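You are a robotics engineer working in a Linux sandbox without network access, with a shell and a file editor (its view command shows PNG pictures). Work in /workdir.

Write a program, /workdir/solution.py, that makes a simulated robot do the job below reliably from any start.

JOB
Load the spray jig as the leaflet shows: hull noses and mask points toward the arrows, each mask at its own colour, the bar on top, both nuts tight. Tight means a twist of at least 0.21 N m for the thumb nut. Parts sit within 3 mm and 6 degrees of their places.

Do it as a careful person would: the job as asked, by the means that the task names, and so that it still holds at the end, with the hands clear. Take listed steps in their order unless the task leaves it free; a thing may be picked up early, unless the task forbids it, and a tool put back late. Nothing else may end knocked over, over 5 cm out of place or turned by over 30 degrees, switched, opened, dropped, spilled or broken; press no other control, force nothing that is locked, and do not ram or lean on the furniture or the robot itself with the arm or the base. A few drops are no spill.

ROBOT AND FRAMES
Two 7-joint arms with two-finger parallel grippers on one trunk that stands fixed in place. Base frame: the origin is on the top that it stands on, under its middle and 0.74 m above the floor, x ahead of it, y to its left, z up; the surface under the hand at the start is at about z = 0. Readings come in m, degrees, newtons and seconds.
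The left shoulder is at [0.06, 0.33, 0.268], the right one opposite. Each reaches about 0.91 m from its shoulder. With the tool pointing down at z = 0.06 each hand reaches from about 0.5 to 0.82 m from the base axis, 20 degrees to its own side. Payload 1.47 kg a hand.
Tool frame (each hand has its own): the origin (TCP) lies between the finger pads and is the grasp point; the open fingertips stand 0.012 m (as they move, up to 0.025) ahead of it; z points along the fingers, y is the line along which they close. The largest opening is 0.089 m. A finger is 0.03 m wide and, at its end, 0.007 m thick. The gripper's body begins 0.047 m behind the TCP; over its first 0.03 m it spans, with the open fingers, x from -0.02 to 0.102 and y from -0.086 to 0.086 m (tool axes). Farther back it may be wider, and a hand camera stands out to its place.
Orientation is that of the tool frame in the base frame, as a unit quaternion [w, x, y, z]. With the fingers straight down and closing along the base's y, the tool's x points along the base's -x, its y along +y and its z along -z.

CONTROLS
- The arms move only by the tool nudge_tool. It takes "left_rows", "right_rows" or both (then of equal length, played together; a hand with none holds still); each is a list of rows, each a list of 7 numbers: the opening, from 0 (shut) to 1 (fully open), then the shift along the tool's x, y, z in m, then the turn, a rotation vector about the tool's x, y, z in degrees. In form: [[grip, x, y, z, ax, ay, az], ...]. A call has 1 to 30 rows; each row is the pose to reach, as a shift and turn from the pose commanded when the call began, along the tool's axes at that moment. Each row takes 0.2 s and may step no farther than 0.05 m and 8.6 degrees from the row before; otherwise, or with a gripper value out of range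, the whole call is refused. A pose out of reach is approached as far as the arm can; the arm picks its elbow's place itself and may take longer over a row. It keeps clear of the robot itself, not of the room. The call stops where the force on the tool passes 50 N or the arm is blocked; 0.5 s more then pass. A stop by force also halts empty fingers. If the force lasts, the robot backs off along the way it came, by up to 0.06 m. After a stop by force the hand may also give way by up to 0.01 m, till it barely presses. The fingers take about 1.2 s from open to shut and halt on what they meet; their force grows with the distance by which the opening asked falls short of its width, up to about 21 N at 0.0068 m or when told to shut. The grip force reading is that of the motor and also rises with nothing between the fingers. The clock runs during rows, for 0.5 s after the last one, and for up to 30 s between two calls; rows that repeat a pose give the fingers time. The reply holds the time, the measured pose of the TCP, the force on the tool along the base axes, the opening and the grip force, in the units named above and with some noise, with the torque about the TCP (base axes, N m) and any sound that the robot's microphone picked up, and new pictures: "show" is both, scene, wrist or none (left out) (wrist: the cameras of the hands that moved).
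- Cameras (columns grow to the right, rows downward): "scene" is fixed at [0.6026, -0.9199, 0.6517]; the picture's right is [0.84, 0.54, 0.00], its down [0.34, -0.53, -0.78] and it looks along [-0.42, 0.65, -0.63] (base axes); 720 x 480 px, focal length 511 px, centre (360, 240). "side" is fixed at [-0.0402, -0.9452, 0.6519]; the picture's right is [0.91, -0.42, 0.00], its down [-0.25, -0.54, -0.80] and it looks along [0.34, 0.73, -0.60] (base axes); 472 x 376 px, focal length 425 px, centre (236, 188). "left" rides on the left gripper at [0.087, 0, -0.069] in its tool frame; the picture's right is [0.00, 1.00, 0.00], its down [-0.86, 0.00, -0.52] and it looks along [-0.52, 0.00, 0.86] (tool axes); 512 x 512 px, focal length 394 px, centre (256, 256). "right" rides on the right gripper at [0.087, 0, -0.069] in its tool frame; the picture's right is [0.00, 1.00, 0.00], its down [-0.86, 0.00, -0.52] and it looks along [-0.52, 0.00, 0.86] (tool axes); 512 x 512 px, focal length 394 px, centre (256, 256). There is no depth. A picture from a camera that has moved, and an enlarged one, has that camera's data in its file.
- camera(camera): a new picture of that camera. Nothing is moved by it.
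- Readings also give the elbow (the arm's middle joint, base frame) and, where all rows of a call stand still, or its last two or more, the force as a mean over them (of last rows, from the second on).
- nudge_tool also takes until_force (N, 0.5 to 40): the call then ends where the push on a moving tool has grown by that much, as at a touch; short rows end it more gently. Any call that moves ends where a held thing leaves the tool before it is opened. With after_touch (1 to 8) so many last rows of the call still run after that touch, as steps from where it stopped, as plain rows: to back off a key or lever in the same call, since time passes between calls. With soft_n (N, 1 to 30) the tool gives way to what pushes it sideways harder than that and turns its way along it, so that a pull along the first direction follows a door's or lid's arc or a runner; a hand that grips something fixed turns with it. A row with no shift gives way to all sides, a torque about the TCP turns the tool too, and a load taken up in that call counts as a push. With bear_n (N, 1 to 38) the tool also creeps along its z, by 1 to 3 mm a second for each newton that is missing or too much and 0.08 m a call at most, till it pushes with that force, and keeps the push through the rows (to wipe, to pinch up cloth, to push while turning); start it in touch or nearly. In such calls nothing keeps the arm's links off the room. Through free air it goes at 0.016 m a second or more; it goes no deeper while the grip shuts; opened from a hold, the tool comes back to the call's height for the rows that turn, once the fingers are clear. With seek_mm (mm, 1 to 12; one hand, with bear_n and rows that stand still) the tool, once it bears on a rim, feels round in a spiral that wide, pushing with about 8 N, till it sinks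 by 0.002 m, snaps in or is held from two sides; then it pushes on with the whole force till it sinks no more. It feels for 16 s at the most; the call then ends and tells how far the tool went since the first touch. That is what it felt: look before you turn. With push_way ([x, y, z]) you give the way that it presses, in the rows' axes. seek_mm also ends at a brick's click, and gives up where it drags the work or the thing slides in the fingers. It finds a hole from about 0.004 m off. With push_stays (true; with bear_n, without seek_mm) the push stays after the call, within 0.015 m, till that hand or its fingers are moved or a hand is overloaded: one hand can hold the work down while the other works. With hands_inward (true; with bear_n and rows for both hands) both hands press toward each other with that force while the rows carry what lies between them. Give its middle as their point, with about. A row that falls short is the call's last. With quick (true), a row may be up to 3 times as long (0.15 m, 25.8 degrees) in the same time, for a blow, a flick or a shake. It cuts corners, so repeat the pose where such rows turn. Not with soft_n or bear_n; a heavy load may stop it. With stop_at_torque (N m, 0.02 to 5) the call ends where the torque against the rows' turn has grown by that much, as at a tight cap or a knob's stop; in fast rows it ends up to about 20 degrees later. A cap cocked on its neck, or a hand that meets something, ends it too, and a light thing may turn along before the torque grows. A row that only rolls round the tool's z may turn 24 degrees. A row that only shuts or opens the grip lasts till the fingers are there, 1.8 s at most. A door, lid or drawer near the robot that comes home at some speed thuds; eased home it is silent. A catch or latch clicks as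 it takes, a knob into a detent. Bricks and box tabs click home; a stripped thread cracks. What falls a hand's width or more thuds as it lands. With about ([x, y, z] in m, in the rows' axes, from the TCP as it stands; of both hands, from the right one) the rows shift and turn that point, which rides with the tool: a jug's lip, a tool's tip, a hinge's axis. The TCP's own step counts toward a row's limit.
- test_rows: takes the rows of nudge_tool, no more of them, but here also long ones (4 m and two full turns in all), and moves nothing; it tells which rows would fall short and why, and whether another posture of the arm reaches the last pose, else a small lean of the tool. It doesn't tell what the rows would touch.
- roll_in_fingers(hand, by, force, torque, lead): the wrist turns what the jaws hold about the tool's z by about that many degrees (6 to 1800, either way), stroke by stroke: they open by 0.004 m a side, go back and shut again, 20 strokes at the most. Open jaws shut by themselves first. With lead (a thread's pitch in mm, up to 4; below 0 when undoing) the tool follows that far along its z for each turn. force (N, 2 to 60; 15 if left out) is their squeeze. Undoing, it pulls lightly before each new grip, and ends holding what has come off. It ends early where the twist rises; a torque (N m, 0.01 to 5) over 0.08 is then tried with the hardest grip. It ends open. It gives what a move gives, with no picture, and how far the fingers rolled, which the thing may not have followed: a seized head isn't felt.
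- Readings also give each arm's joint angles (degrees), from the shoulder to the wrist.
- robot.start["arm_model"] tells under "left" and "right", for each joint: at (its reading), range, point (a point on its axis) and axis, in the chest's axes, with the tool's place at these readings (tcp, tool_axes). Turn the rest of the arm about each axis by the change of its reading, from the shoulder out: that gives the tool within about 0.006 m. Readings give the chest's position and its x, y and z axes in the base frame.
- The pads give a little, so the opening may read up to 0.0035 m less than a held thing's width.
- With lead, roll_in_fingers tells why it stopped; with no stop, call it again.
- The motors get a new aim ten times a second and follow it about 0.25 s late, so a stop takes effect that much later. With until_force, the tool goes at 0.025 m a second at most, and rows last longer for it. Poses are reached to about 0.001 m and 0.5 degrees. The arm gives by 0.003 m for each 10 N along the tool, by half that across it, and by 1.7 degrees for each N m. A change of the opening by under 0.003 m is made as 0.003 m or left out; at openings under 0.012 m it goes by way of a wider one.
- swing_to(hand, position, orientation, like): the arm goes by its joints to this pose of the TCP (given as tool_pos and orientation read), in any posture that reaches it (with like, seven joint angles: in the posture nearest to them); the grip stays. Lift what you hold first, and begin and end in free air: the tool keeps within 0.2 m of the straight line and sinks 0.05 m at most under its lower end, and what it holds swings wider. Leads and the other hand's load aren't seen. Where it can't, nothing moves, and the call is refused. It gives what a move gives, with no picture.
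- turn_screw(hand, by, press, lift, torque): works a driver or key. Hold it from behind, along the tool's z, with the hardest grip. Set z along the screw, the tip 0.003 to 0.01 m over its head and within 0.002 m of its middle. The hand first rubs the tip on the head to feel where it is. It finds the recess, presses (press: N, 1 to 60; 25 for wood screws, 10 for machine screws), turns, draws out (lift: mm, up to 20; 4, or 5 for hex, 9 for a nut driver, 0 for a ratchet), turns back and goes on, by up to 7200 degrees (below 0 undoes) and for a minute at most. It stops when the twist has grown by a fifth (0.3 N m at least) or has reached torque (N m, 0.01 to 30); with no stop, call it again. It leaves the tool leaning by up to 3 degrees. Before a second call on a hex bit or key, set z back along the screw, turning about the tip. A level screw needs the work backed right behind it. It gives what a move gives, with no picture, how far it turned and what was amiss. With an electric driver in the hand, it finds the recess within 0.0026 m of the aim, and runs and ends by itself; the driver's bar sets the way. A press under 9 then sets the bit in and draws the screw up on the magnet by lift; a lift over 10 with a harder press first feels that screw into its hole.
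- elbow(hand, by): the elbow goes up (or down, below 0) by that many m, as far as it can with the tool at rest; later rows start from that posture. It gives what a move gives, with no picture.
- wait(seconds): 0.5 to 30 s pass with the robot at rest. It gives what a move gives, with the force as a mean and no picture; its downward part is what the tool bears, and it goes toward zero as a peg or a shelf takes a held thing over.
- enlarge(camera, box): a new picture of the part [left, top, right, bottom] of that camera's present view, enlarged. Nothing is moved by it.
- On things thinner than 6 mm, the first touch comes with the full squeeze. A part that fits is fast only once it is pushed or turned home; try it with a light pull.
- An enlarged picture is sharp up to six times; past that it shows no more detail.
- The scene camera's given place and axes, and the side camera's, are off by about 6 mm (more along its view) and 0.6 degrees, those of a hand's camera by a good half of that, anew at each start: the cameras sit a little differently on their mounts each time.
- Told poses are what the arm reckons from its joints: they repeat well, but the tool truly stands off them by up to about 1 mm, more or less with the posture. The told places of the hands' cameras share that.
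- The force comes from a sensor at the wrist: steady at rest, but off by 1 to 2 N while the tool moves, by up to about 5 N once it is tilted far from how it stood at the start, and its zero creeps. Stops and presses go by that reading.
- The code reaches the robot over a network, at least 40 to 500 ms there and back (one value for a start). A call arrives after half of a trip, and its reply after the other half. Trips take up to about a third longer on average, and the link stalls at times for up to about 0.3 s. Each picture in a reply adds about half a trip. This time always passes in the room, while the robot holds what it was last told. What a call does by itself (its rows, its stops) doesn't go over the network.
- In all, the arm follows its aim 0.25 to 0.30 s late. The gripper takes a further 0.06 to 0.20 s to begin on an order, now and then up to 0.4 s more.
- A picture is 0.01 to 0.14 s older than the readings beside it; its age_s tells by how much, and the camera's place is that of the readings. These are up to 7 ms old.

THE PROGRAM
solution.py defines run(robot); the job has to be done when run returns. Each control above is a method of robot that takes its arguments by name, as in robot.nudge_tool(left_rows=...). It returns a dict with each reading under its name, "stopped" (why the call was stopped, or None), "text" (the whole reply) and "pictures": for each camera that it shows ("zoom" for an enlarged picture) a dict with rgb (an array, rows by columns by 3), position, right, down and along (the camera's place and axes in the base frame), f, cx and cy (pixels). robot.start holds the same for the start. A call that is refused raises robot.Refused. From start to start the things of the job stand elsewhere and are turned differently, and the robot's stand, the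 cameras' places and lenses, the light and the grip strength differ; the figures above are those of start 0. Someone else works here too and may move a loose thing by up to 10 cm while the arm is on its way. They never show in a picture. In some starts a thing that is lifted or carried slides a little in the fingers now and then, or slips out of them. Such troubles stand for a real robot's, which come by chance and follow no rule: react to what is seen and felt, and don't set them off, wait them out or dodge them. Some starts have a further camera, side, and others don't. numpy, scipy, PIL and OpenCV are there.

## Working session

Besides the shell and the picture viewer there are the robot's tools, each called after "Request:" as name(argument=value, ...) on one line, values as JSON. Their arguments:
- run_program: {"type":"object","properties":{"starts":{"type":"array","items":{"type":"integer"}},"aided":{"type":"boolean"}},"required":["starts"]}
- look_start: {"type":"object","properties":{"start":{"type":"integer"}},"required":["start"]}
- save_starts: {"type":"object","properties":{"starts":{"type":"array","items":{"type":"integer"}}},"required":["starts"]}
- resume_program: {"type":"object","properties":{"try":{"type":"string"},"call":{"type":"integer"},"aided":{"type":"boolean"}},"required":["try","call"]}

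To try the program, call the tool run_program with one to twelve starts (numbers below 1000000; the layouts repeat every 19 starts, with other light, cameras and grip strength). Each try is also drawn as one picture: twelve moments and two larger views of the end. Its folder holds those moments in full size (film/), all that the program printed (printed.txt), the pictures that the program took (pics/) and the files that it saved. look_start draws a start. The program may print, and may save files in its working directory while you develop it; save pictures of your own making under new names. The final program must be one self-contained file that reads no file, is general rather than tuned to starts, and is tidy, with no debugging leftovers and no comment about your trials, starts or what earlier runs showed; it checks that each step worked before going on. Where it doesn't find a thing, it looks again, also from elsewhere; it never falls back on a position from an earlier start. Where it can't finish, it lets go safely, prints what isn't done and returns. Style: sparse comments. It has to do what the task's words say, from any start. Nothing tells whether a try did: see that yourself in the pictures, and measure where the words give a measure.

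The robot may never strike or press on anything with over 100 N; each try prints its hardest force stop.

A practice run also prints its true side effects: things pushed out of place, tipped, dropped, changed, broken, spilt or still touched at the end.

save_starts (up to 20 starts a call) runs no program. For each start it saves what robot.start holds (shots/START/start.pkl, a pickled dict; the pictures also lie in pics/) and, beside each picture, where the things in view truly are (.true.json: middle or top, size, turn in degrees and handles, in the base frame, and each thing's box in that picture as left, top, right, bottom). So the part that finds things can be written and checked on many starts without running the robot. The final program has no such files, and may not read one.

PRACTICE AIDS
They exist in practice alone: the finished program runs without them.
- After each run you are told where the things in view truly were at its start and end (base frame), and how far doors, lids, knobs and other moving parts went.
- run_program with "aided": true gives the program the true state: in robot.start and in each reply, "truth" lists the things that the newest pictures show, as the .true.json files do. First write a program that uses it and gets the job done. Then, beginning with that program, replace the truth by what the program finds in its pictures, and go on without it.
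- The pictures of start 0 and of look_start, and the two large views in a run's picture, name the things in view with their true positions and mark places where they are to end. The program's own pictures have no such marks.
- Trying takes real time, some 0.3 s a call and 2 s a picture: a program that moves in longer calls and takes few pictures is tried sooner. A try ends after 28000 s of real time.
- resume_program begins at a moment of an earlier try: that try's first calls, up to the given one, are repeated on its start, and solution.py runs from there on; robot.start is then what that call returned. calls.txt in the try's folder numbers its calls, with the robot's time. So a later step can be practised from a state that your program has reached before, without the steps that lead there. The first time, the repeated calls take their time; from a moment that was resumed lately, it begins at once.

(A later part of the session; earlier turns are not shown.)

```bash
cd /workdir && cat src/20_vision.py src/25_things.py
```

```text
# ---------------------------------------------------------------- pictures

MOUNT = frame((0.0866, 0, -0.0692), ry(-31.1 * DEG) @ rz(90 * DEG))
ANY = (-9, 9)

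# Ranges of log red/green, log blue/green and log brightness, each relative to the table top.
COLOURS = {
    "sand": ((0.01, 0.145), (-0.30, -0.075), (-1.1, 9)),
    "gold": ((-0.02, 0.38), (-9, -0.28), ANY),
    "red": ((0.42, 9), ANY, ANY),
    "green": ((-9, -0.15), ANY, ANY),
    "brown": ((0.14, 0.42), (-0.42, 0.05), ANY),
    "white": ((-0.1, 0.06), (-0.12, 0.2), (-0.55, 9)),
    "steel": ((-0.16, -0.027), (-0.03, 0.3), (-0.7, 9)),
    "paper": ((-0.06, 0.03), (0.028, 0.16), (-0.55, 9)),
    "dark": (ANY, ANY, (-9, -0.8)),
}


def blurred(image, sigma):
    return cv2.GaussianBlur(image, (0, 0), sigma)


def sample(image, pixels):
    at = (pixels.reshape(len(pixels), -1, 2) - 0.5).astype(np.float32)
    return cv2.remap(image, at[..., 0], at[..., 1], cv2.INTER_LINEAR).reshape(pixels.shape[:-1] + image.shape[2:])


class Eye:
    """A hand's camera: how far it truly sits off its told place, and its colour cast."""

    def __init__(self):
        self.error = np.eye(4)
        self.cast = None


class View:
    """One picture; shown marks the pixels that nothing is known to cover."""

    def __init__(self, eye, picture, tcp, opening):
        axes = Rotation.from_matrix(np.array([picture["right"], picture["down"], picture["along"]]).T).as_matrix()
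        self.eye, self.tool = eye, frame(tcp, axes @ MOUNT[:3, :3].T)
        self.told = self.tool @ MOUNT
        self.rgb = picture["rgb"].astype(np.float32)
        self.f, self.centre = picture["f"], np.array([picture["cx"], picture["cy"]])
        log = np.log(self.rgb + 6)
        self.tones = np.dstack([log[..., 0] - log[..., 1], log[..., 2] - log[..., 1], log.mean(2)])
        self.tones[..., 2] -= np.percentile(self.tones[..., 2], 72)
        self.shown = np.pad(np.ones(np.subtract(log.shape[:2], 6), np.float32), 3)
        self.hide_fingers(opening)
        if eye.cast is None:
            self.learn_cast()

    @property
    def camera(self):
        return self.told @ self.eye.error

    def pixels(self, points):
        local = carry(inv(self.camera), points)
        return np.clip(local[..., :2] / np.maximum(local[..., 2:], MM) * self.f + self.centre, -3e4, 3e4)

    def scale(self, point):
        """Pixels to the metre at a point."""
        return self.f / max(0.05, carry(inv(self.camera), point)[2])

    def without(self, outlines):
        """This view with what lies within the outlines left out."""
        view = copy(self)
        view.shown = self.shown.copy()
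        for points in outlines:
            corners = cv2.convexHull(self.pixels(points).astype(np.int32))
            cv2.fillConvexPoly(view.shown, corners, 0)
            cv2.polylines(view.shown, [corners], True, 0, 6)
        return view

    def hide_fingers(self, opening):
        near = np.zeros(self.shown.shape, np.uint8)
        for *at, radius in hand_balls(opening)[FINGERS]:
            at = carry(self.tool, at)
            cv2.circle(near, self.pixels(at).astype(int).tolist(), int((radius + 0.009) * self.scale(at)), 1, -1)
        red, blue, light = blurred(self.tones, 1.5).transpose(2, 0, 1)
        dark = near & (light < -0.75) & (np.abs(red) < 0.17) & (blue > -0.27)
        dark = cv2.morphologyEx(dark, cv2.MORPH_OPEN, np.ones((5, 5), np.uint8))
        _, labels = cv2.connectedComponents(dark)
        fingers = np.isin(labels, np.r_[labels[-1], labels[:, 0], labels[:, -1]]) & (dark > 0)
        self.shown[cv2.dilate(fingers.astype(np.uint8), np.ones((9, 9), np.uint8)) > 0] = 0

    def learn_cast(self):
        """Takes the camera's colour cast from the table top below it."""
        y = self.camera[1, 3]
        pixels = self.pixels(floor_grid(np.linspace(0.15, 0.5, 40), np.linspace(y - 0.14, y + 0.14, 40), 0.0))
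        tones = sample(blurred(self.tones, 1.5), pixels)[sample(self.shown, pixels) > 0.9][::3, :2]
        alike = np.linalg.norm(tones[:, None] - tones, axis=2) < 0.025
        self.eye.cast = np.median(tones[alike[alike.sum(1).argmax()]], axis=0)

    def likeness(self, colour, sigma):
        """For each pixel, from -1 where it is not of that colour to 1 where it is."""
        if colour == "rough":
            grain = np.abs(blurred(self.tones[..., 2], 0.5) - blurred(self.tones[..., 2], 2.5))
            return np.clip(blurred(grain, sigma) / 0.05, 0, 1)
        tones = blurred(self.tones, sigma) - np.r_[self.eye.cast, 0]
        low, high = np.array(COLOURS[colour]).T
        inside = np.minimum(tones - low, high - tones) / (0.02, 0.025, 0.15)
        return np.clip(inside.min(2), -1, 1).astype(np.float32)


def floor_grid(xs, ys, z):
    return np.stack([*np.meshgrid(xs, ys, indexing="ij"), np.full((len(xs), len(ys)), z)], -1)


def mosaic(views, images, points):
    """Values at points, mostly from the view that looks straightest at them, and how well they are seen."""
    total, weights, seen = 0, 1e-20, 0
    for view, image in zip(views, images):
        pixels = view.pixels(points)
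        shown = sample(view.shown, pixels)
        weight = shown * (1 + (((pixels - view.centre) / view.f) ** 2).sum(-1)) ** -16
        total, weights, seen = total + weight * sample(image, pixels), weights + weight, np.maximum(seen, shown)
    return (total / weights).astype(np.float32), seen


def table_edge(views, axis, run, band):
    """The first dark seam across the table along run, or the end of what is in sight."""
    points = floor_grid(run, band, 0.0) if axis == 0 else floor_grid(band, run, 0.0).swapaxes(0, 1)
    light, seen = mosaic(views, [view.tones[..., 2] for view in views], points)
    depth = np.minimum(light[:-12], light[12:]) - light[6:-6]
    seen = (seen[:-12] > 0.9) & (seen[12:] > 0.9)
    for at, dips, usable in zip(run[6:], depth, seen):
        if usable.sum() > 6 and np.mean(dips[usable] > 0.12) > 0.5:
            return at
    return run[6:-6][seen.sum(1) > 6][-1]


def search(views, kind, low, high, z=0.0, count=1, turns=None):
    """The best places for a thing between the corners low and high, with scores up to 1."""
    cell = kind.cell
    radius = max(np.hypot(*points[:, :2].T).max() for _, _, points in kind.spots)
    pad = int(radius / cell) + 2
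    xs, ys = (np.arange(a - pad * cell, b + pad * cell, cell) for a, b in zip(low, high))
    middle = np.r_[xs.mean(), ys.mean(), z]
    images, maps, probes = {}, {}, []
    for colour, weight, points in kind.spots:
        if colour not in images:
            images[colour] = [v.likeness(colour, max(0.8, 0.5 * cell * v.scale(middle))) for v in views]
        for x, y, height in points:
            if (colour, height) not in maps:
                maps[colour, height] = np.multiply(*mosaic(views, images[colour], floor_grid(xs, ys, z + height)))
            probes.append((maps[colour, height], complex(x, y) / cell, weight / len(points)))
    first, last = turns or (0, kind.period)
    best = np.full((len(xs) - 2 * pad, len(ys) - 2 * pad), -1, np.float32)
    yaws = np.zeros_like(best)
    for yaw in np.arange(first, last, 1.5 * cell / radius):
        score = np.zeros_like(best)
        for image, at, weight in probes:
            at *= np.exp(1j * yaw)
            i, j = pad + round(at.real), pad + round(at.imag)
            cv2.scaleAdd(image[i:i + score.shape[0], j:j + score.shape[1]], weight, score, score)
        yaws[score > best] = yaw
        best = np.maximum(best, score)
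    found = []
    for _ in range(count):
        i, j = np.unravel_index(blurred(best, 0.7).argmax(), best.shape)
        found.append((float(best[i, j]), flat(xs[i + pad], ys[j + pad], yaws[i, j], z)))
        cv2.circle(best, (int(j), int(i)), int(kind.spacing / cell), -1, -1)
    return found


@dataclass
class Fit:
    """A measured pose, the share of its edges that were seen there, and its covariance in its own axes."""
    pose: np.ndarray
    support: float
    spread: np.ndarray


def edges_seen(view, edges, pose, reach):
    """Looks across each edge for the step in colour; gives the edge's points, normals and pixels."""
    profile, along, outward, tint = edges
    world, each = carry(pose, profile), np.arange(len(profile))
    pixels = view.pixels(world)
    tangent, away = (view.pixels(world[:, 0] + 1e-4 * v @ pose[:3, :3].T) - pixels[:, 0] for v in (along, outward))
    tangent = unit(tangent)
    normal = tangent[:, ::-1] * (1, -1)
    normal *= np.sign((away * normal).sum(1, keepdims=True))
    outermost = (pixels * normal[:, None]).sum(2).argmax(1)
    points, pixels = profile[each, outermost], pixels[each, outermost]
    steps = np.arange(-reach - 1.5, reach + 1.6, 0.5)
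    lines = pixels[:, None] + steps[:, None] * normal[:, None]
    colours = np.mean([sample(view.rgb, lines + k * tangent[:, None]) for k in (-1.5, 0, 1.5)], axis=0)
    change, steps = colours[:, :-4] - colours[:, 4:], steps[2:-2]
    sharpness = np.where(tint.any(1, keepdims=True), (change * unit(tint)[:, None]).sum(2),
                         np.linalg.norm(change, axis=2))
    peak = (sharpness * np.exp(-0.5 * (steps / reach) ** 2))[:, 1:-1].argmax(1) + 1
    a, b, c = (sharpness[each, peak + k] for k in (-1, 0, 1))
    offset = steps[peak] + 0.5 * np.clip(0.5 * (a - c) / np.minimum(a - 2 * b + c, -1e-6), -1, 1)
    found = pixels + offset[:, None] * normal
    shown = np.minimum(sample(view.shown, pixels), sample(view.shown, found)) > 0.9
    clear = shown & (b > 6)
    return points[clear], normal[clear], found[clear], shown.sum()


def leeway(across, up, tilt, yaw):
    """How far a guess may be off, from mm and degrees."""
    return np.array([across * MM, across * MM, up * MM, tilt * DEG, tilt * DEG, yaw * DEG])


def fit(view, edges, guess, freedom, reach=0.004):
    """Fits a thing's edges to a picture."""
    pose, prior, scale = guess, np.diag(freedom ** -2), view.scale(guess[:3, 3])
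    support, information = 0.0, prior
    for width in np.geomspace(max(3.0, reach * scale), 2.0, 6):
        points, normal, found, shown = edges_seen(view, edges, pose, width)
        if len(points) < 12:
            return Fit(guess, 0.0, np.linalg.inv(prior))
        for _ in range(5):
            placed = inv(view.camera) @ pose
            local = carry(placed, points)
            ray, zoom = local[:, :2] / local[:, 2:], view.f / local[:, 2]
            miss = ((ray * view.f + view.centre - found) * normal).sum(1)
            slope = np.c_[normal, -(normal * ray).sum(1)] * zoom[:, None] @ placed[:3, :3]
            slope = np.c_[slope, np.cross(points, slope)]
            noise = np.hypot(0.4, 0.15 * MM * zoom)
            weight = 1 / (1 + (miss / np.maximum(noise, width / 4)) ** 2) ** 2 / (2 * noise) ** 2
            information = slope.T @ (slope * weight[:, None]) + prior
            pull = slope.T @ (miss * weight) + prior @ six_of(inv(guess) @ pose)
            pose = pose @ small(-np.linalg.solve(information, pull))
        support = np.sum(np.abs(miss) < 1.5 * noise + 0.3) / shown
    return Fit(pose, support, np.linalg.inv(information))


def toward(view, pose, dz):
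    """The pose that looks much the same in the view but lies higher by dz."""
    ray = view.camera[:3, 3] - pose[:3, 3]
    return frame(ray * dz / ray[2]) @ pose


def best_fit(view, edges, guesses, freedom, reach=0.004):
    """The best fit from several guesses; a later one has to be clearly better."""
    best = Fit(None, -1.0, None)
    for guess in guesses:
        seen = fit(view, edges, guess, freedom, reach)
        if seen.support > best.support + 0.04:
            best = seen
        if best.support > 0.88:
            break
    return best


def calibrate(views, kind, places):
    """Finds the camera's true mount from views of one thing from several sides; gives the thing's pose."""
    eye, x = views[0].eye, np.r_[np.zeros(6), places[0][:2, 3], yaw_of(places[0])]
    for reach, needed in ((0.008, 1), (0.006, 2), (0.003, 3)):
        fits = [best_fit(view, kind.edges, [toward(view, place, dz) for dz in (0, 0.008, -0.008)],
                         leeway(4, 4, 1, 2), reach) for view, place in zip(views, places)]
        seen = [(view.told, inv(view.camera) @ f.pose,
                 np.linalg.cholesky(np.linalg.inv(f.spread + np.diag(leeway(0.4, 0.4, 0.15, 0.15) ** 2))).T)
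                for view, f in zip(views, fits) if f.support > 0.6]
        if len(seen) < needed:
            raise Trouble(f"the {kind.name} wasn't seen well enough")

        def misses(x):
            return np.concatenate([weight @ six_of(inv(told @ small(x[:6]) @ local) @ flat(*x[6:]))
                                   for told, local, weight in seen] + [x[:6] / leeway(4, 4, 0.4, 0.4)])

        x = least_squares(misses, x, loss="soft_l1", f_scale=2, x_scale=MM).x
        eye.error, places = small(x[:6]), [flat(*x[6:])] * len(views)
    return places[0]

# ---------------------------------------------------------------- the things, in mm

# Steps in colour from outside an edge to inside it; CHANGE stands for any step.
CHANGE, BRIGHT, DARK, GOLD, RED = (0, 0, 0), (1, 1, 1), (-1, -1, -1), (1, 1, -2.2), (1, -1, -0.3)


def edge(a, b, count, tint=CHANGE, profile=((0, 0),), margin=0.1):
    """Samples of an edge with the thing on its left; profile lists (out, up) steps that may form the skyline."""
    a, b = np.array(a, float), np.array(b, float)
    along = unit(b - a)
    outward = unit(np.array([along[1], -along[0], 0]))
    points = a + np.linspace(margin, 1 - margin, count)[:, None] * (b - a)
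    points = np.stack([points + outward * out + (0, 0, up) for out, up in (profile * 3)[:3]], 1)
    return [(points * MM, *(np.tile(v, (count, 1)) for v in (along, outward, tint)))]


def outline(corners, z, counts, *args, **keys):
    sides = zip(corners, corners[1:] + corners[:1], counts)
    return [e for a, b, count in sides if count for e in edge((*a, z), (*b, z), count, *args, **keys)]


def rim(x, radius, z, count, *args):
    corners = (circle(radius / np.cos(np.pi / count), count, 0)[:, :2] / MM + (x, 0)).tolist()
    return outline(corners, z, [1] * count, *args, margin=0.5)


def joined(edges):
    return [np.concatenate(column) for column in zip(*edges)]


def placed(place, edges):
    profile, along, outward, tint = edges
    return [carry(place, profile), along @ place[:3, :3].T, outward @ place[:3, :3].T, tint]


def oblong(x0, x1, y0, y1):
    return [(x0, y0), (x1, y0), (x1, y1), (x0, y1)]


def grid(xs, ys, *zs):
    return np.array([(x, y, z) for x in xs for y in ys for z in zs], float) * MM


def circle(radius, count, z):
    angles = np.arange(count) * 2 * np.pi / count
    return np.c_[radius * np.cos(angles), radius * np.sin(angles), np.full(count, z)] * MM


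def border(x0, x1, half, z, nx, ny):
    return np.vstack([grid(np.linspace(x0, x1, nx + 2)[1:-1], (-half, half), z),
                      grid((x0, x1), np.linspace(-half, half, ny + 2)[1:-1], z)])


@dataclass(eq=False)
class Kind:
    """How a thing looks: colours at spots, for finding it, and edges, for measuring it."""
    name: str
    spots: list
    edges: list
    corners: np.ndarray
    spacing: float
    cell: float = 2 * MM
    period: float = 2 * np.pi

    @property
    def round(self):
        return self.period < 1

    def leeway(self, across, up, tilt, yaw):
        return leeway(across, up, tilt, 0.01 if self.round else yaw)


NESTS = (-90, 0, 90)
STUD = 148


def jig_edges():
    edges = outline(oblong(-72.5, 82.7, -163.7, 163.7), 14.2, (16, 32, 16, 32), CHANGE,
                    ((0, 0), (1, -1.5), (1, -14)), 0.04)
    for y in NESTS:
        for s in (-1, 1):
            for corners in (((59, 8.9), (69.3, 8.9), (69.3, 22), (59, 22)), ((69.3, 22), (82, 0), (82, 22))):
                corners = [(cx, y + s * cy) for cx, cy in corners][::s]
                edges += outline(corners, 14.2, [3] * len(corners), DARK, margin=0.25)
            for x in (25, -36):
                corners = oblong(x - 5, x + 5, y + s * 28, y + s * 30)[::s]
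                edges += outline(corners, 21.7, (0, 1, 3, 1) if s > 0 else (3, 1, 0, 1), BRIGHT, margin=0.3)
        edges += outline(oblong(50.5, 53, y - 14, y + 14), 24.7, (1, 4, 1, 0), BRIGHT, margin=0.3)
        edges += outline(oblong(-61, -58.5, y - 22, y + 22), 22.6, (1, 0, 1, 6), BRIGHT, margin=0.3)
    return joined(edges)


def hull_edges():
    side = dict(profile=((0, 0), (0, -13.5)))
    return joined(rim(0, 10.6, 21.3, 32, DARK) + edge((-50, -24.8, 19.5), (35, -24.8, 19.5), 16, **side)
                  + edge((35, 24.8, 19.5), (-50, 24.8, 19.5), 16, **side) + edge((48, -15, 13.5), (48, 15, 13.5), 6))


def mask_edges():
    side = ((0, 0), (0, -11))
    return joined(edge((-58, 28.6, 11), (-58, -28.6, 11), 12, GOLD) + edge((38, -28.6, 11), (38, 28.6, 11), 12)
                  + edge((-48, -28.6, 11), (30, -28.6, 11), 14, GOLD, side)
                  + edge((30, 28.6, 11), (-48, 28.6, 11), 14, GOLD, side)
                  + outline([(38, -28.6), (58, -3), (58, 3), (38, 28.6)], 11, (5, 0, 5, 0))
                  + rim(0, 8.85, 28.3, 20, CHANGE, ((0, 0), (0, -17.3))))


def on_card(ys, ups):
    return grid((0,), ys, *ups) @ ry(LEAN).T


LEAN = 36 * DEG
LEAFLET = Kind(
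    "leaflet",
    [("paper", 0.25, on_card(np.linspace(-190, 190, 9), (14,))),
     ("paper", 0.25, on_card((-200, 200), (30, 90, 150, 210))),
     ("paper", -0.25, on_card(np.linspace(-190, 190, 9), (-8,))),
     ("paper", -0.25, on_card((-220, 220), (30, 90, 150, 210)))],
    joined(outline([(0, 210), (0, -210)], 3, (30, 0)) + edge((0, -210, 3), (190, -210, 265), 20)
           + edge((190, -210, 265), (190, 210, 265), 30) + edge((190, 210, 265), (0, 210, 3), 20)),
    np.vstack([on_card((-210, 210), (0, 327)), grid((190,), (-210, 210), 0)]), 0.2, 4 * MM)
JAR = Kind("jar", [("dark", 0.5, circle(18, 8, 72)), ("dark", -0.5, circle(36, 12, 72))],
           [], grid((-28, 28), (-28, 28), 0, 72), 0.05, 3 * MM, 0.01)
JIG = Kind(
    "jig",
    [("steel", 0.35, border(-64, 52, 156, 14, 4, 10)), ("steel", -0.35, border(-84, 94, 175, 7, 5, 10)),
     ("steel", -0.15, grid((66,), [y + d for y in NESTS for d in (-15, 0, 15)], 14)),
     ("steel", 0.15, grid((-48,), [y + d for y in NESTS for d in (-15, 0, 15)], 14))],
    jig_edges(), grid((-74, 84), (-165, 165), 0, 25), 0.2, 4 * MM)
HULL = Kind(
    "hull",
    [("dark", 0.25, circle(6, 6, 21)), ("sand", 0.35, grid((-46, -32, -18, 18, 30, 41), (-18, 0, 18), 20)),
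     ("sand", -0.3, border(-63, 56, 33, 10, 6, 3)),
     ("rough", 0.15, grid((-48, -44, -40), (-12, -6, 0, 6, 12), 20)),
     ("rough", -0.15, grid((32, 36, 40), (-12, -6, 0, 6, 12), 20))],
    hull_edges(), grid((-56, 48), (-25, 25), 0, 22), 0.045)
MASKS = {colour: Kind(
    f"{colour} mask",
    [("gold", 0.3, border(-53, 33, 23, 11, 5, 4)), ("gold", -0.25, border(-66, 45, 37, 6, 5, 4)),
     (colour, 0.2, grid((44,), (-10, 0, 10), 11)), (colour, 0.25, circle(5, 6, 29))],
    mask_edges(), grid((-58, 58), (-29, 29), 0, 12), 0.05) for colour in ("green", "brown", "white")}
BAR = Kind(
    "bar",
    [("red", 0.4, grid(np.linspace(-130, 130, 8), (-6, 6), 12)), ("red", 0.1, grid((-159, 159), (-6, 6), 12)),
     ("red", -0.4, grid(np.linspace(-150, 150, 8), (-21, 21), 6)), ("red", -0.1, grid((-173, 173), (-6, 6), 6))],
    joined(outline(oblong(-165, 165, -12, 12), 12, (50, 5, 50, 5), RED, ((0, 0), (0, -12)), 0.1)
           + rim(STUD, 4.9, 12, 16, (-1, 0, 0)) + rim(-STUD, 4.9, 12, 16, (-1, 0, 0))),
    grid((-165, 165), (-12, 12), 0, 12), 0.1, 3 * MM, np.pi)
NUT = Kind(
    "nut", [("gold", 0.5, circle(10, 8, 15)), ("gold", -0.5, circle(24, 12, 7))],
    joined(rim(0, 14.75, 15, 25) + rim(0, 14.75, 15, 23, CHANGE, ((0, 0), (0, -10)))
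           + rim(0, 4.15, 15, 24, (-1, -1, 0))),
    grid((-15, 15), (-15, 15), 0, 15), 0.028, 1.5 * MM, 0.01)
UPTURNED = Kind(
    "upturned nut", [("gold", 0.5, circle(12, 8, 10)), ("gold", -0.5, circle(21, 12, 5))],
    joined(rim(0, 14.75, 10, 25) + rim(0, 14.75, 10, 17, CHANGE, ((0, 0), (0, -10))) + rim(0, 8.85, 15, 14)
           + rim(0, 4.9, 15, 16, (-1, -1, 0))),
    NUT.corners, 0.028, 1.5 * MM, 0.01)
STUD_TIP = joined(rim(0, 4, 82, 24, (-1, 1, 1), ((0, 0), (0, -13.5))))
STUDS = [grid((-4, 4), (y - 4, y + 4), 0, 82) for y in (-STUD, STUD)]
FIXTURES = [grid((-73, 83), (-164, 164), 0, 14), *STUDS,
            *(grid((-10, 10), (y - 10, y + 10), 0, 56) for y in (-STUD, STUD)),
            *(grid((x - 3, x + 3), (y - 22, y + 22), 0, 24) for x in (-60, 52) for y in NESTS),
            *(grid((x - 5, x + 5), (y - 30, y + 30), 0, 21) for x in (-36, 25) for y in NESTS)]


@dataclass(eq=False)
class Handling:
    """How a part is held and put in place."""
    grips: list
    width: float
    opening: float
    release: float
    depth: float
    trials: tuple
    peek: float = 0.0
    seek: float = 0.0


def grip_at(x, z, yaw, pitch=0):
    return frame((x * MM, 0, z * MM), ry(pitch * DEG)) @ fingers_down(0, 0, 0, yaw * DEG)


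# Grips are tool frames in the part's frame, each with a cost; trials are the aims tried in turn, in mm.
AROUND = ((0, 0), (0, 0), (1.2, 0), (-1.2, 0), (0, 1.2), (0, -1.2))
BY_SIDES = Handling(
    [(cost + abs(pitch) / 5, grip_at(x, z + abs(pitch) / 6, yaw, pitch)) for pitch in (0, -18, 18)
     for x, z, cost in ((-14, 31.8, 0), (0, 31.8, 1), (14, 33.5, 2.5), (-30, 33.5, 3), (-14, 38, 8))
     for yaw in (0, 180)],
    0.0497, 0.062, 0.056, 0.011, AROUND)
BY_KNOB = Handling([(0.5 * (yaw % 90 > 0), grip_at(0, 39.3, yaw)) for yaw in range(0, 360, 45)],
                   0.018, 0.036, 0.03, 0.011, AROUND)
BY_MIDDLE = Handling([(0, grip_at(0, 26.5, yaw)) for yaw in (0, 180)], 0.024, 0.035, 0.034, 0.027,
                     ((0, 0), (0, 0), (3, 0), (-3, 0)), peek=0.1, seek=4)
BY_RIM = Handling([(0, grip_at(0, 27.1, yaw)) for yaw in range(0, 360, 60)], 0.0295, 0.044, 0.044, 0.008,
                  AROUND[:4], seek=3)
BY_COLLAR = Handling([(0, grip_at(0, 35.7, yaw)) for yaw in range(0, 360, 60)], 0.018, 0.032, 0.032, 0.0, ())


class Part:
    """A thing to load: its pose if known, the tool's frame in it while held, its pose in the jig once in place."""

    def __init__(self, kind, handling):
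        self.kind, self.handling = kind, handling
        self.pose = self.grip = self.seat = None

    def outline(self):
        return carry(self.pose, self.kind.corners)

    def balls(self, grip):
        """Balls that cover it, in the tool's frame."""
        low, high = self.kind.corners.min(0), self.kind.corners.max(0)
        xs, ys = (np.linspace(a + 0.009, b - 0.009, int((b - a) / 0.03) + 2) for a, b in zip(low[:2], high[:2]))
        centres = carry(inv(grip), floor_grid(xs, ys, 0.011).reshape(-1, 3))
        return np.c_[centres, np.full(len(centres), 0.013)]
```

```bash
cd /workdir && cat src/28_room.py src/30_rig.py
```

```text
# ---------------------------------------------------------------- the room

def box(place, corners):
    low, high = corners.min(0), corners.max(0)
    return place @ frame((low + high) / 2), (high - low) / 2


class Room:
    """The table's edges and the tall things on it. Until it is surveyed, all but its near part is barred."""

    def __init__(self):
        self.back, self.left, self.right = 0.64, 0.485, -0.6
        self.leaflet = None
        self.jars = []

    def survey(self, views):
        score, place = search(views, LEAFLET, (0.3, -0.4), (0.7, 0.4), turns=(-0.5, 0.5))[0]
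        if score < 0.5:
            raise Trouble("the leaflet isn't in sight")
        view = max(views, key=lambda v: v.shown.mean() - abs(v.camera[1, 3] - place[1, 3]))
        self.leaflet = fit(view, LEAFLET.edges, place, leeway(6, 0.1, 0.01, 2), 0.012).pose
        views = [view.without(self.screen()) for view in views]
        run, along = np.arange(0.3, 0.95, 2 * MM), np.arange(0.1, 0.6, 0.005)
        self.left, self.right = table_edge(views, 1, run + 0.1, along), table_edge(views, 1, -run - 0.1, along)
        self.back = table_edge(views, 0, run + 0.28, np.arange(-0.8, self.left - 0.02, 0.005))
        self.jars = [place for score, place in search(views, JAR, *self.bounds(0.15), count=5) if score > 0.5]

    def screen(self):
        return [carry(self.leaflet, LEAFLET.corners)]

    def open_at(self, point):
        """Whether a loose thing could lie there."""
        low, high = self.bounds()
        x, y, _ = carry(inv(self.leaflet), point)
        return np.all(low < point[:2]) and np.all(point[:2] < high) and not (0 < x < 0.19 and abs(y) < 0.21)

    def bounds(self, near=-0.04):
        return np.array([near, self.right]), np.array([self.back, self.left])

    def tall(self):
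        far = np.array([2, 2, 2.0])
        boxes = [(flat(self.back + 2, 0), far), (flat(0, self.left + 2), far),
                 (flat(0, self.right - 2.15), far * (1, 1, 0.14))]
        if self.leaflet is None:
            return boxes + [(flat(2.42, 0), far * (1, 1, 0.135))]
        card = self.leaflet @ frame(axes=ry(LEAN))
        return boxes + [box(card, grid((-8, 8), (-216, 216), 0, 332)),
                        box(self.leaflet, grid((100, 190), (-150, 150), 0, 130)),
                        *(box(jar, JAR.corners) for jar in self.jars)]

# ---------------------------------------------------------------- moving the robot

PARK = np.radians([0, -25, 0, 75, 0, 100, 0])
CLEAR, FLOOR = 0.098, 0.088
LEVEL = 20 * DEG
TRAVEL = np.array([1, 1, 1, 1, 1, 1, 0.4])


def between(a, b, step, turn=8 * DEG, first=False):
    """Frames along the straight way from a to b."""
    d = six_of(inv(a) @ b)
    n = int(max(1, np.ceil(np.linalg.norm(d[:3]) / step), np.ceil(np.linalg.norm(d[3:]) / turn)))
    return [a @ small(d * i / n) for i in range(0 if first else 1, n + 1)]


class Rig:
    """The robot, with moves that are planned clear of the room."""

    def __init__(self, robot, room):
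        self.robot, self.room, self.state = robot, room, robot.start
        self.arms = {hand: Arm(robot.start, hand) for hand in HANDS}
        self.aim = {hand: self.tool(hand) for hand in HANDS}
        self.grip = dict.fromkeys(HANDS, 1.0)
        self.rng = np.random.default_rng(0)

    def call(self, name, **args):
        try:
            reply = getattr(self.robot, name)(**args)
        except self.robot.Refused as refusal:
            raise Trouble(f"{name} was refused: {refusal}") from None
        if "left_tool_pos" in reply:
            self.state = reply
        return reply

    def tool(self, hand):
        w, x, y, z = self.state[f"{hand}_orientation"]
        return frame(self.state[f"{hand}_tool_pos"], Rotation.from_quat([x, y, z, w]).as_matrix())

    def joints(self, hand):
        return np.radians(self.state[f"{hand}_joint angles"])

    def width(self, hand):
        return self.state[f"{hand}_width"]

    def gripping(self, hand):
        return self.state[f"{hand}_grasp_force"] > 6

    def picture(self, hand):
        reply = self.call("nudge_tool", **{f"{hand}_rows": [[self.grip[hand], 0, 0, 0, 0, 0, 0]]}, show="wrist")
        return reply["pictures"][hand]

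    def space(self, hand, shape=None, other_parked=False):
        other = other_hand(hand)
        balls = self.arms[other].balls(PARK if other_parked else self.joints(other), hand_balls(FULL_OPENING))
        return Space(self.arms[hand], self.room.tall(), np.vstack([TRUNK, np.concatenate(balls, 1)[0]]),
                     np.vstack([arm.column for arm in self.arms.values()]),
                     hand_balls(self.width(hand)) if shape is None else shape)

    def play(self, hand, frames, **guard):
        """Goes through frames in one call; tells why it was stopped, if it was."""
        steps = [six_of(inv(self.aim[hand]) @ f) for f in frames]
        rows = [[self.grip[hand], *map(float, d[:3]), *map(float, d[3:] / DEG)] for d in steps]
        stopped = self.call("nudge_tool", **{f"{hand}_rows": rows}, **guard)["stopped"]
        # The commanded pose isn't told, so it is tracked and drawn toward the measured one.
        miss = six_of(inv(frames[-1]) @ self.tool(hand))
        share = 1.0 if stopped or "bear_n" in guard or np.linalg.norm(miss[:3]) > 3 * MM else 0.4
        self.aim[hand] = frames[-1] @ small(share * miss)
        return stopped

    def glide(self, hand, *targets, step=0.03, hold=1):
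        """Moves through free air along straight lines."""
        frames = [self.aim[hand]]
        for target in targets:
            frames += between(frames[-1], target, step)
        frames = frames[1:] + [targets[-1]] * hold
        for part in np.array_split(np.array(frames), int(np.ceil(len(frames) / 20))):
            stopped = self.play(hand, part)
            distance, angle = apart(self.tool(hand), part[-1])
            if stopped or distance > 8 * MM or angle > 4 * DEG:
                raise Trouble(stopped or f"the {hand} hand fell short")

    def settle(self, hand, target, distance=0.6 * MM, angle=0.4 * DEG):
        for _ in range(5):
            self.glide(hand, target)
            if np.all(np.less(apart(self.tool(hand), target), (distance, angle))):
                return

    def feel(self, hand, target, force, step=0.005):
        """Creeps toward target till the tool meets something; tells how far short it stopped."""
        frames = between(self.aim[hand], target, max(step, apart(self.aim[hand], target)[0] / 28))
        self.play(hand, frames, until_force=force)
        return self.tool(hand)[2, 3] - target[2, 3]

    def seek(self, hand, width):
        """Bears down and feels round for a hole; tells how far the tool sank."""
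        before = self.tool(hand)[2, 3]
        self.play(hand, [self.aim[hand]] * 3, bear_n=8, seek_mm=width)
        return before - self.tool(hand)[2, 3]

    def jaws(self, hand, opening):
        self.grip[hand] = float(np.clip(opening / FULL_OPENING, 0, 1))
        if abs(self.width(hand) - opening) > MM:
            self.call("nudge_tool", **{f"{hand}_rows": [[self.grip[hand], 0, 0, 0, 0, 0, 0]]})
        return self.width(hand)

    def roll(self, hand, degrees, pitch, twist):
        reply = self.call("roll_in_fingers", hand=hand, by=degrees, lead=pitch, torque=twist, force=30)
        self.aim[hand], self.grip[hand] = self.tool(hand), self.width(hand) / FULL_OPENING
        return reply

    def turn_back(self, hand, target):
        """Rolls the open hand to a frame on its own axis, the way that unwinds the wrist."""
        angle = yaw_of(inv(self.aim[hand]) @ target)
        wrist = self.joints(hand)[6]
        angle = min((angle, angle - np.sign(angle) * 2 * np.pi), key=lambda a: abs(wrist + a * self.arms[hand].sense))
        self.glide(hand, self.aim[hand] @ flat(0, 0, angle / 2), target)

    def swing(self, hand, q):
        target = self.arms[hand].tool(q)
        x, y, z, w = map(float, Rotation.from_matrix(target[:3, :3]).as_quat())
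        reply = self.call("swing_to", hand=hand, position=target[:3, 3].tolist(), orientation=[w, x, y, z],
                          like=np.degrees(q).tolist())
        self.aim[hand] = self.tool(hand)
        if reply["stopped"]:
            raise Halt(reply["stopped"])

    def rise(self, hand):
        """Draws the hand straight up till it is above everything low."""
        balls = hand_balls(self.width(hand))
        lack = CLEAR + 0.006 - (carry(self.tool(hand), balls[:, :3])[:, 2] - balls[:, 3]).min()
        if lack > 0.004:
            self.glide(hand, raised(self.tool(hand), lack), hold=0)

    def travel(self, hand, goal, load=None):
        """Takes the hand to a posture; a load, given as balls, is kept level."""
        if load is None:
            self.rise(hand)
        shape = hand_balls(self.width(hand)) if load is None else np.vstack([hand_balls(self.width(hand)), load])
        reason = f"no free way for the {hand} arm"
        for attempt in range(4):
            if np.abs(goal - self.joints(hand)).max() < 3 * DEG:
                return
            path = self.space(hand, shape).route(self.joints(hand), goal, FLOOR, self.rng,
                                                 np.pi if load is None else LEVEL, direct=attempt == 0)
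            if path is None:
                continue
            try:
                for a, b in zip(path, path[1:]):
                    for q in self.stages(hand, a, b):
                        self.swing(hand, q)
                        if np.abs(q - self.joints(hand)).max() > 25 * DEG:
                            raise Trouble(f"the {hand} arm took another posture")
                return
            except Halt:
                raise
            except Trouble as trouble:
                reason = str(trouble)
        raise Trouble(reason)

    def stages(self, hand, a, b):
        """Splits a straight joint move into swings that keep the tool near a straight line."""
        way = self.arms[hand].chain(np.linspace(a, b, 9))[0][-1]
        bulge = np.linalg.norm(way - np.linspace(way[0], way[-1], 9), axis=1).max()
        if np.abs(b - a).max() < 100 * DEG and bulge < 0.12 and way[:, 2].min() > way[[0, -1], 2].min() - 0.03:
            return [b]
        return self.stages(hand, a, (a + b) / 2) + self.stages(hand, (a + b) / 2, b)

    def park(self, hand):
        if apart(self.tool(hand), self.arms[hand].tool(PARK))[0] > 0.01:
            self.travel(hand, PARK)

    def effort(self, hand, q):
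        return 0.3 * np.abs(q - self.joints(hand)) @ TRAVEL

    def reach(self, hand, targets):
        """Takes the empty hand to whichever of the tool frames is easiest."""
        q = np.vstack([self.arms[hand].postures(target, 15 * DEG) for target in targets])
        cost = self.space(hand).strain(q) + self.effort(hand, q)
        if not np.isfinite(cost).any():
            raise Trouble(f"the {hand} hand can't get there")
        self.travel(hand, q[cost.argmin()])
```

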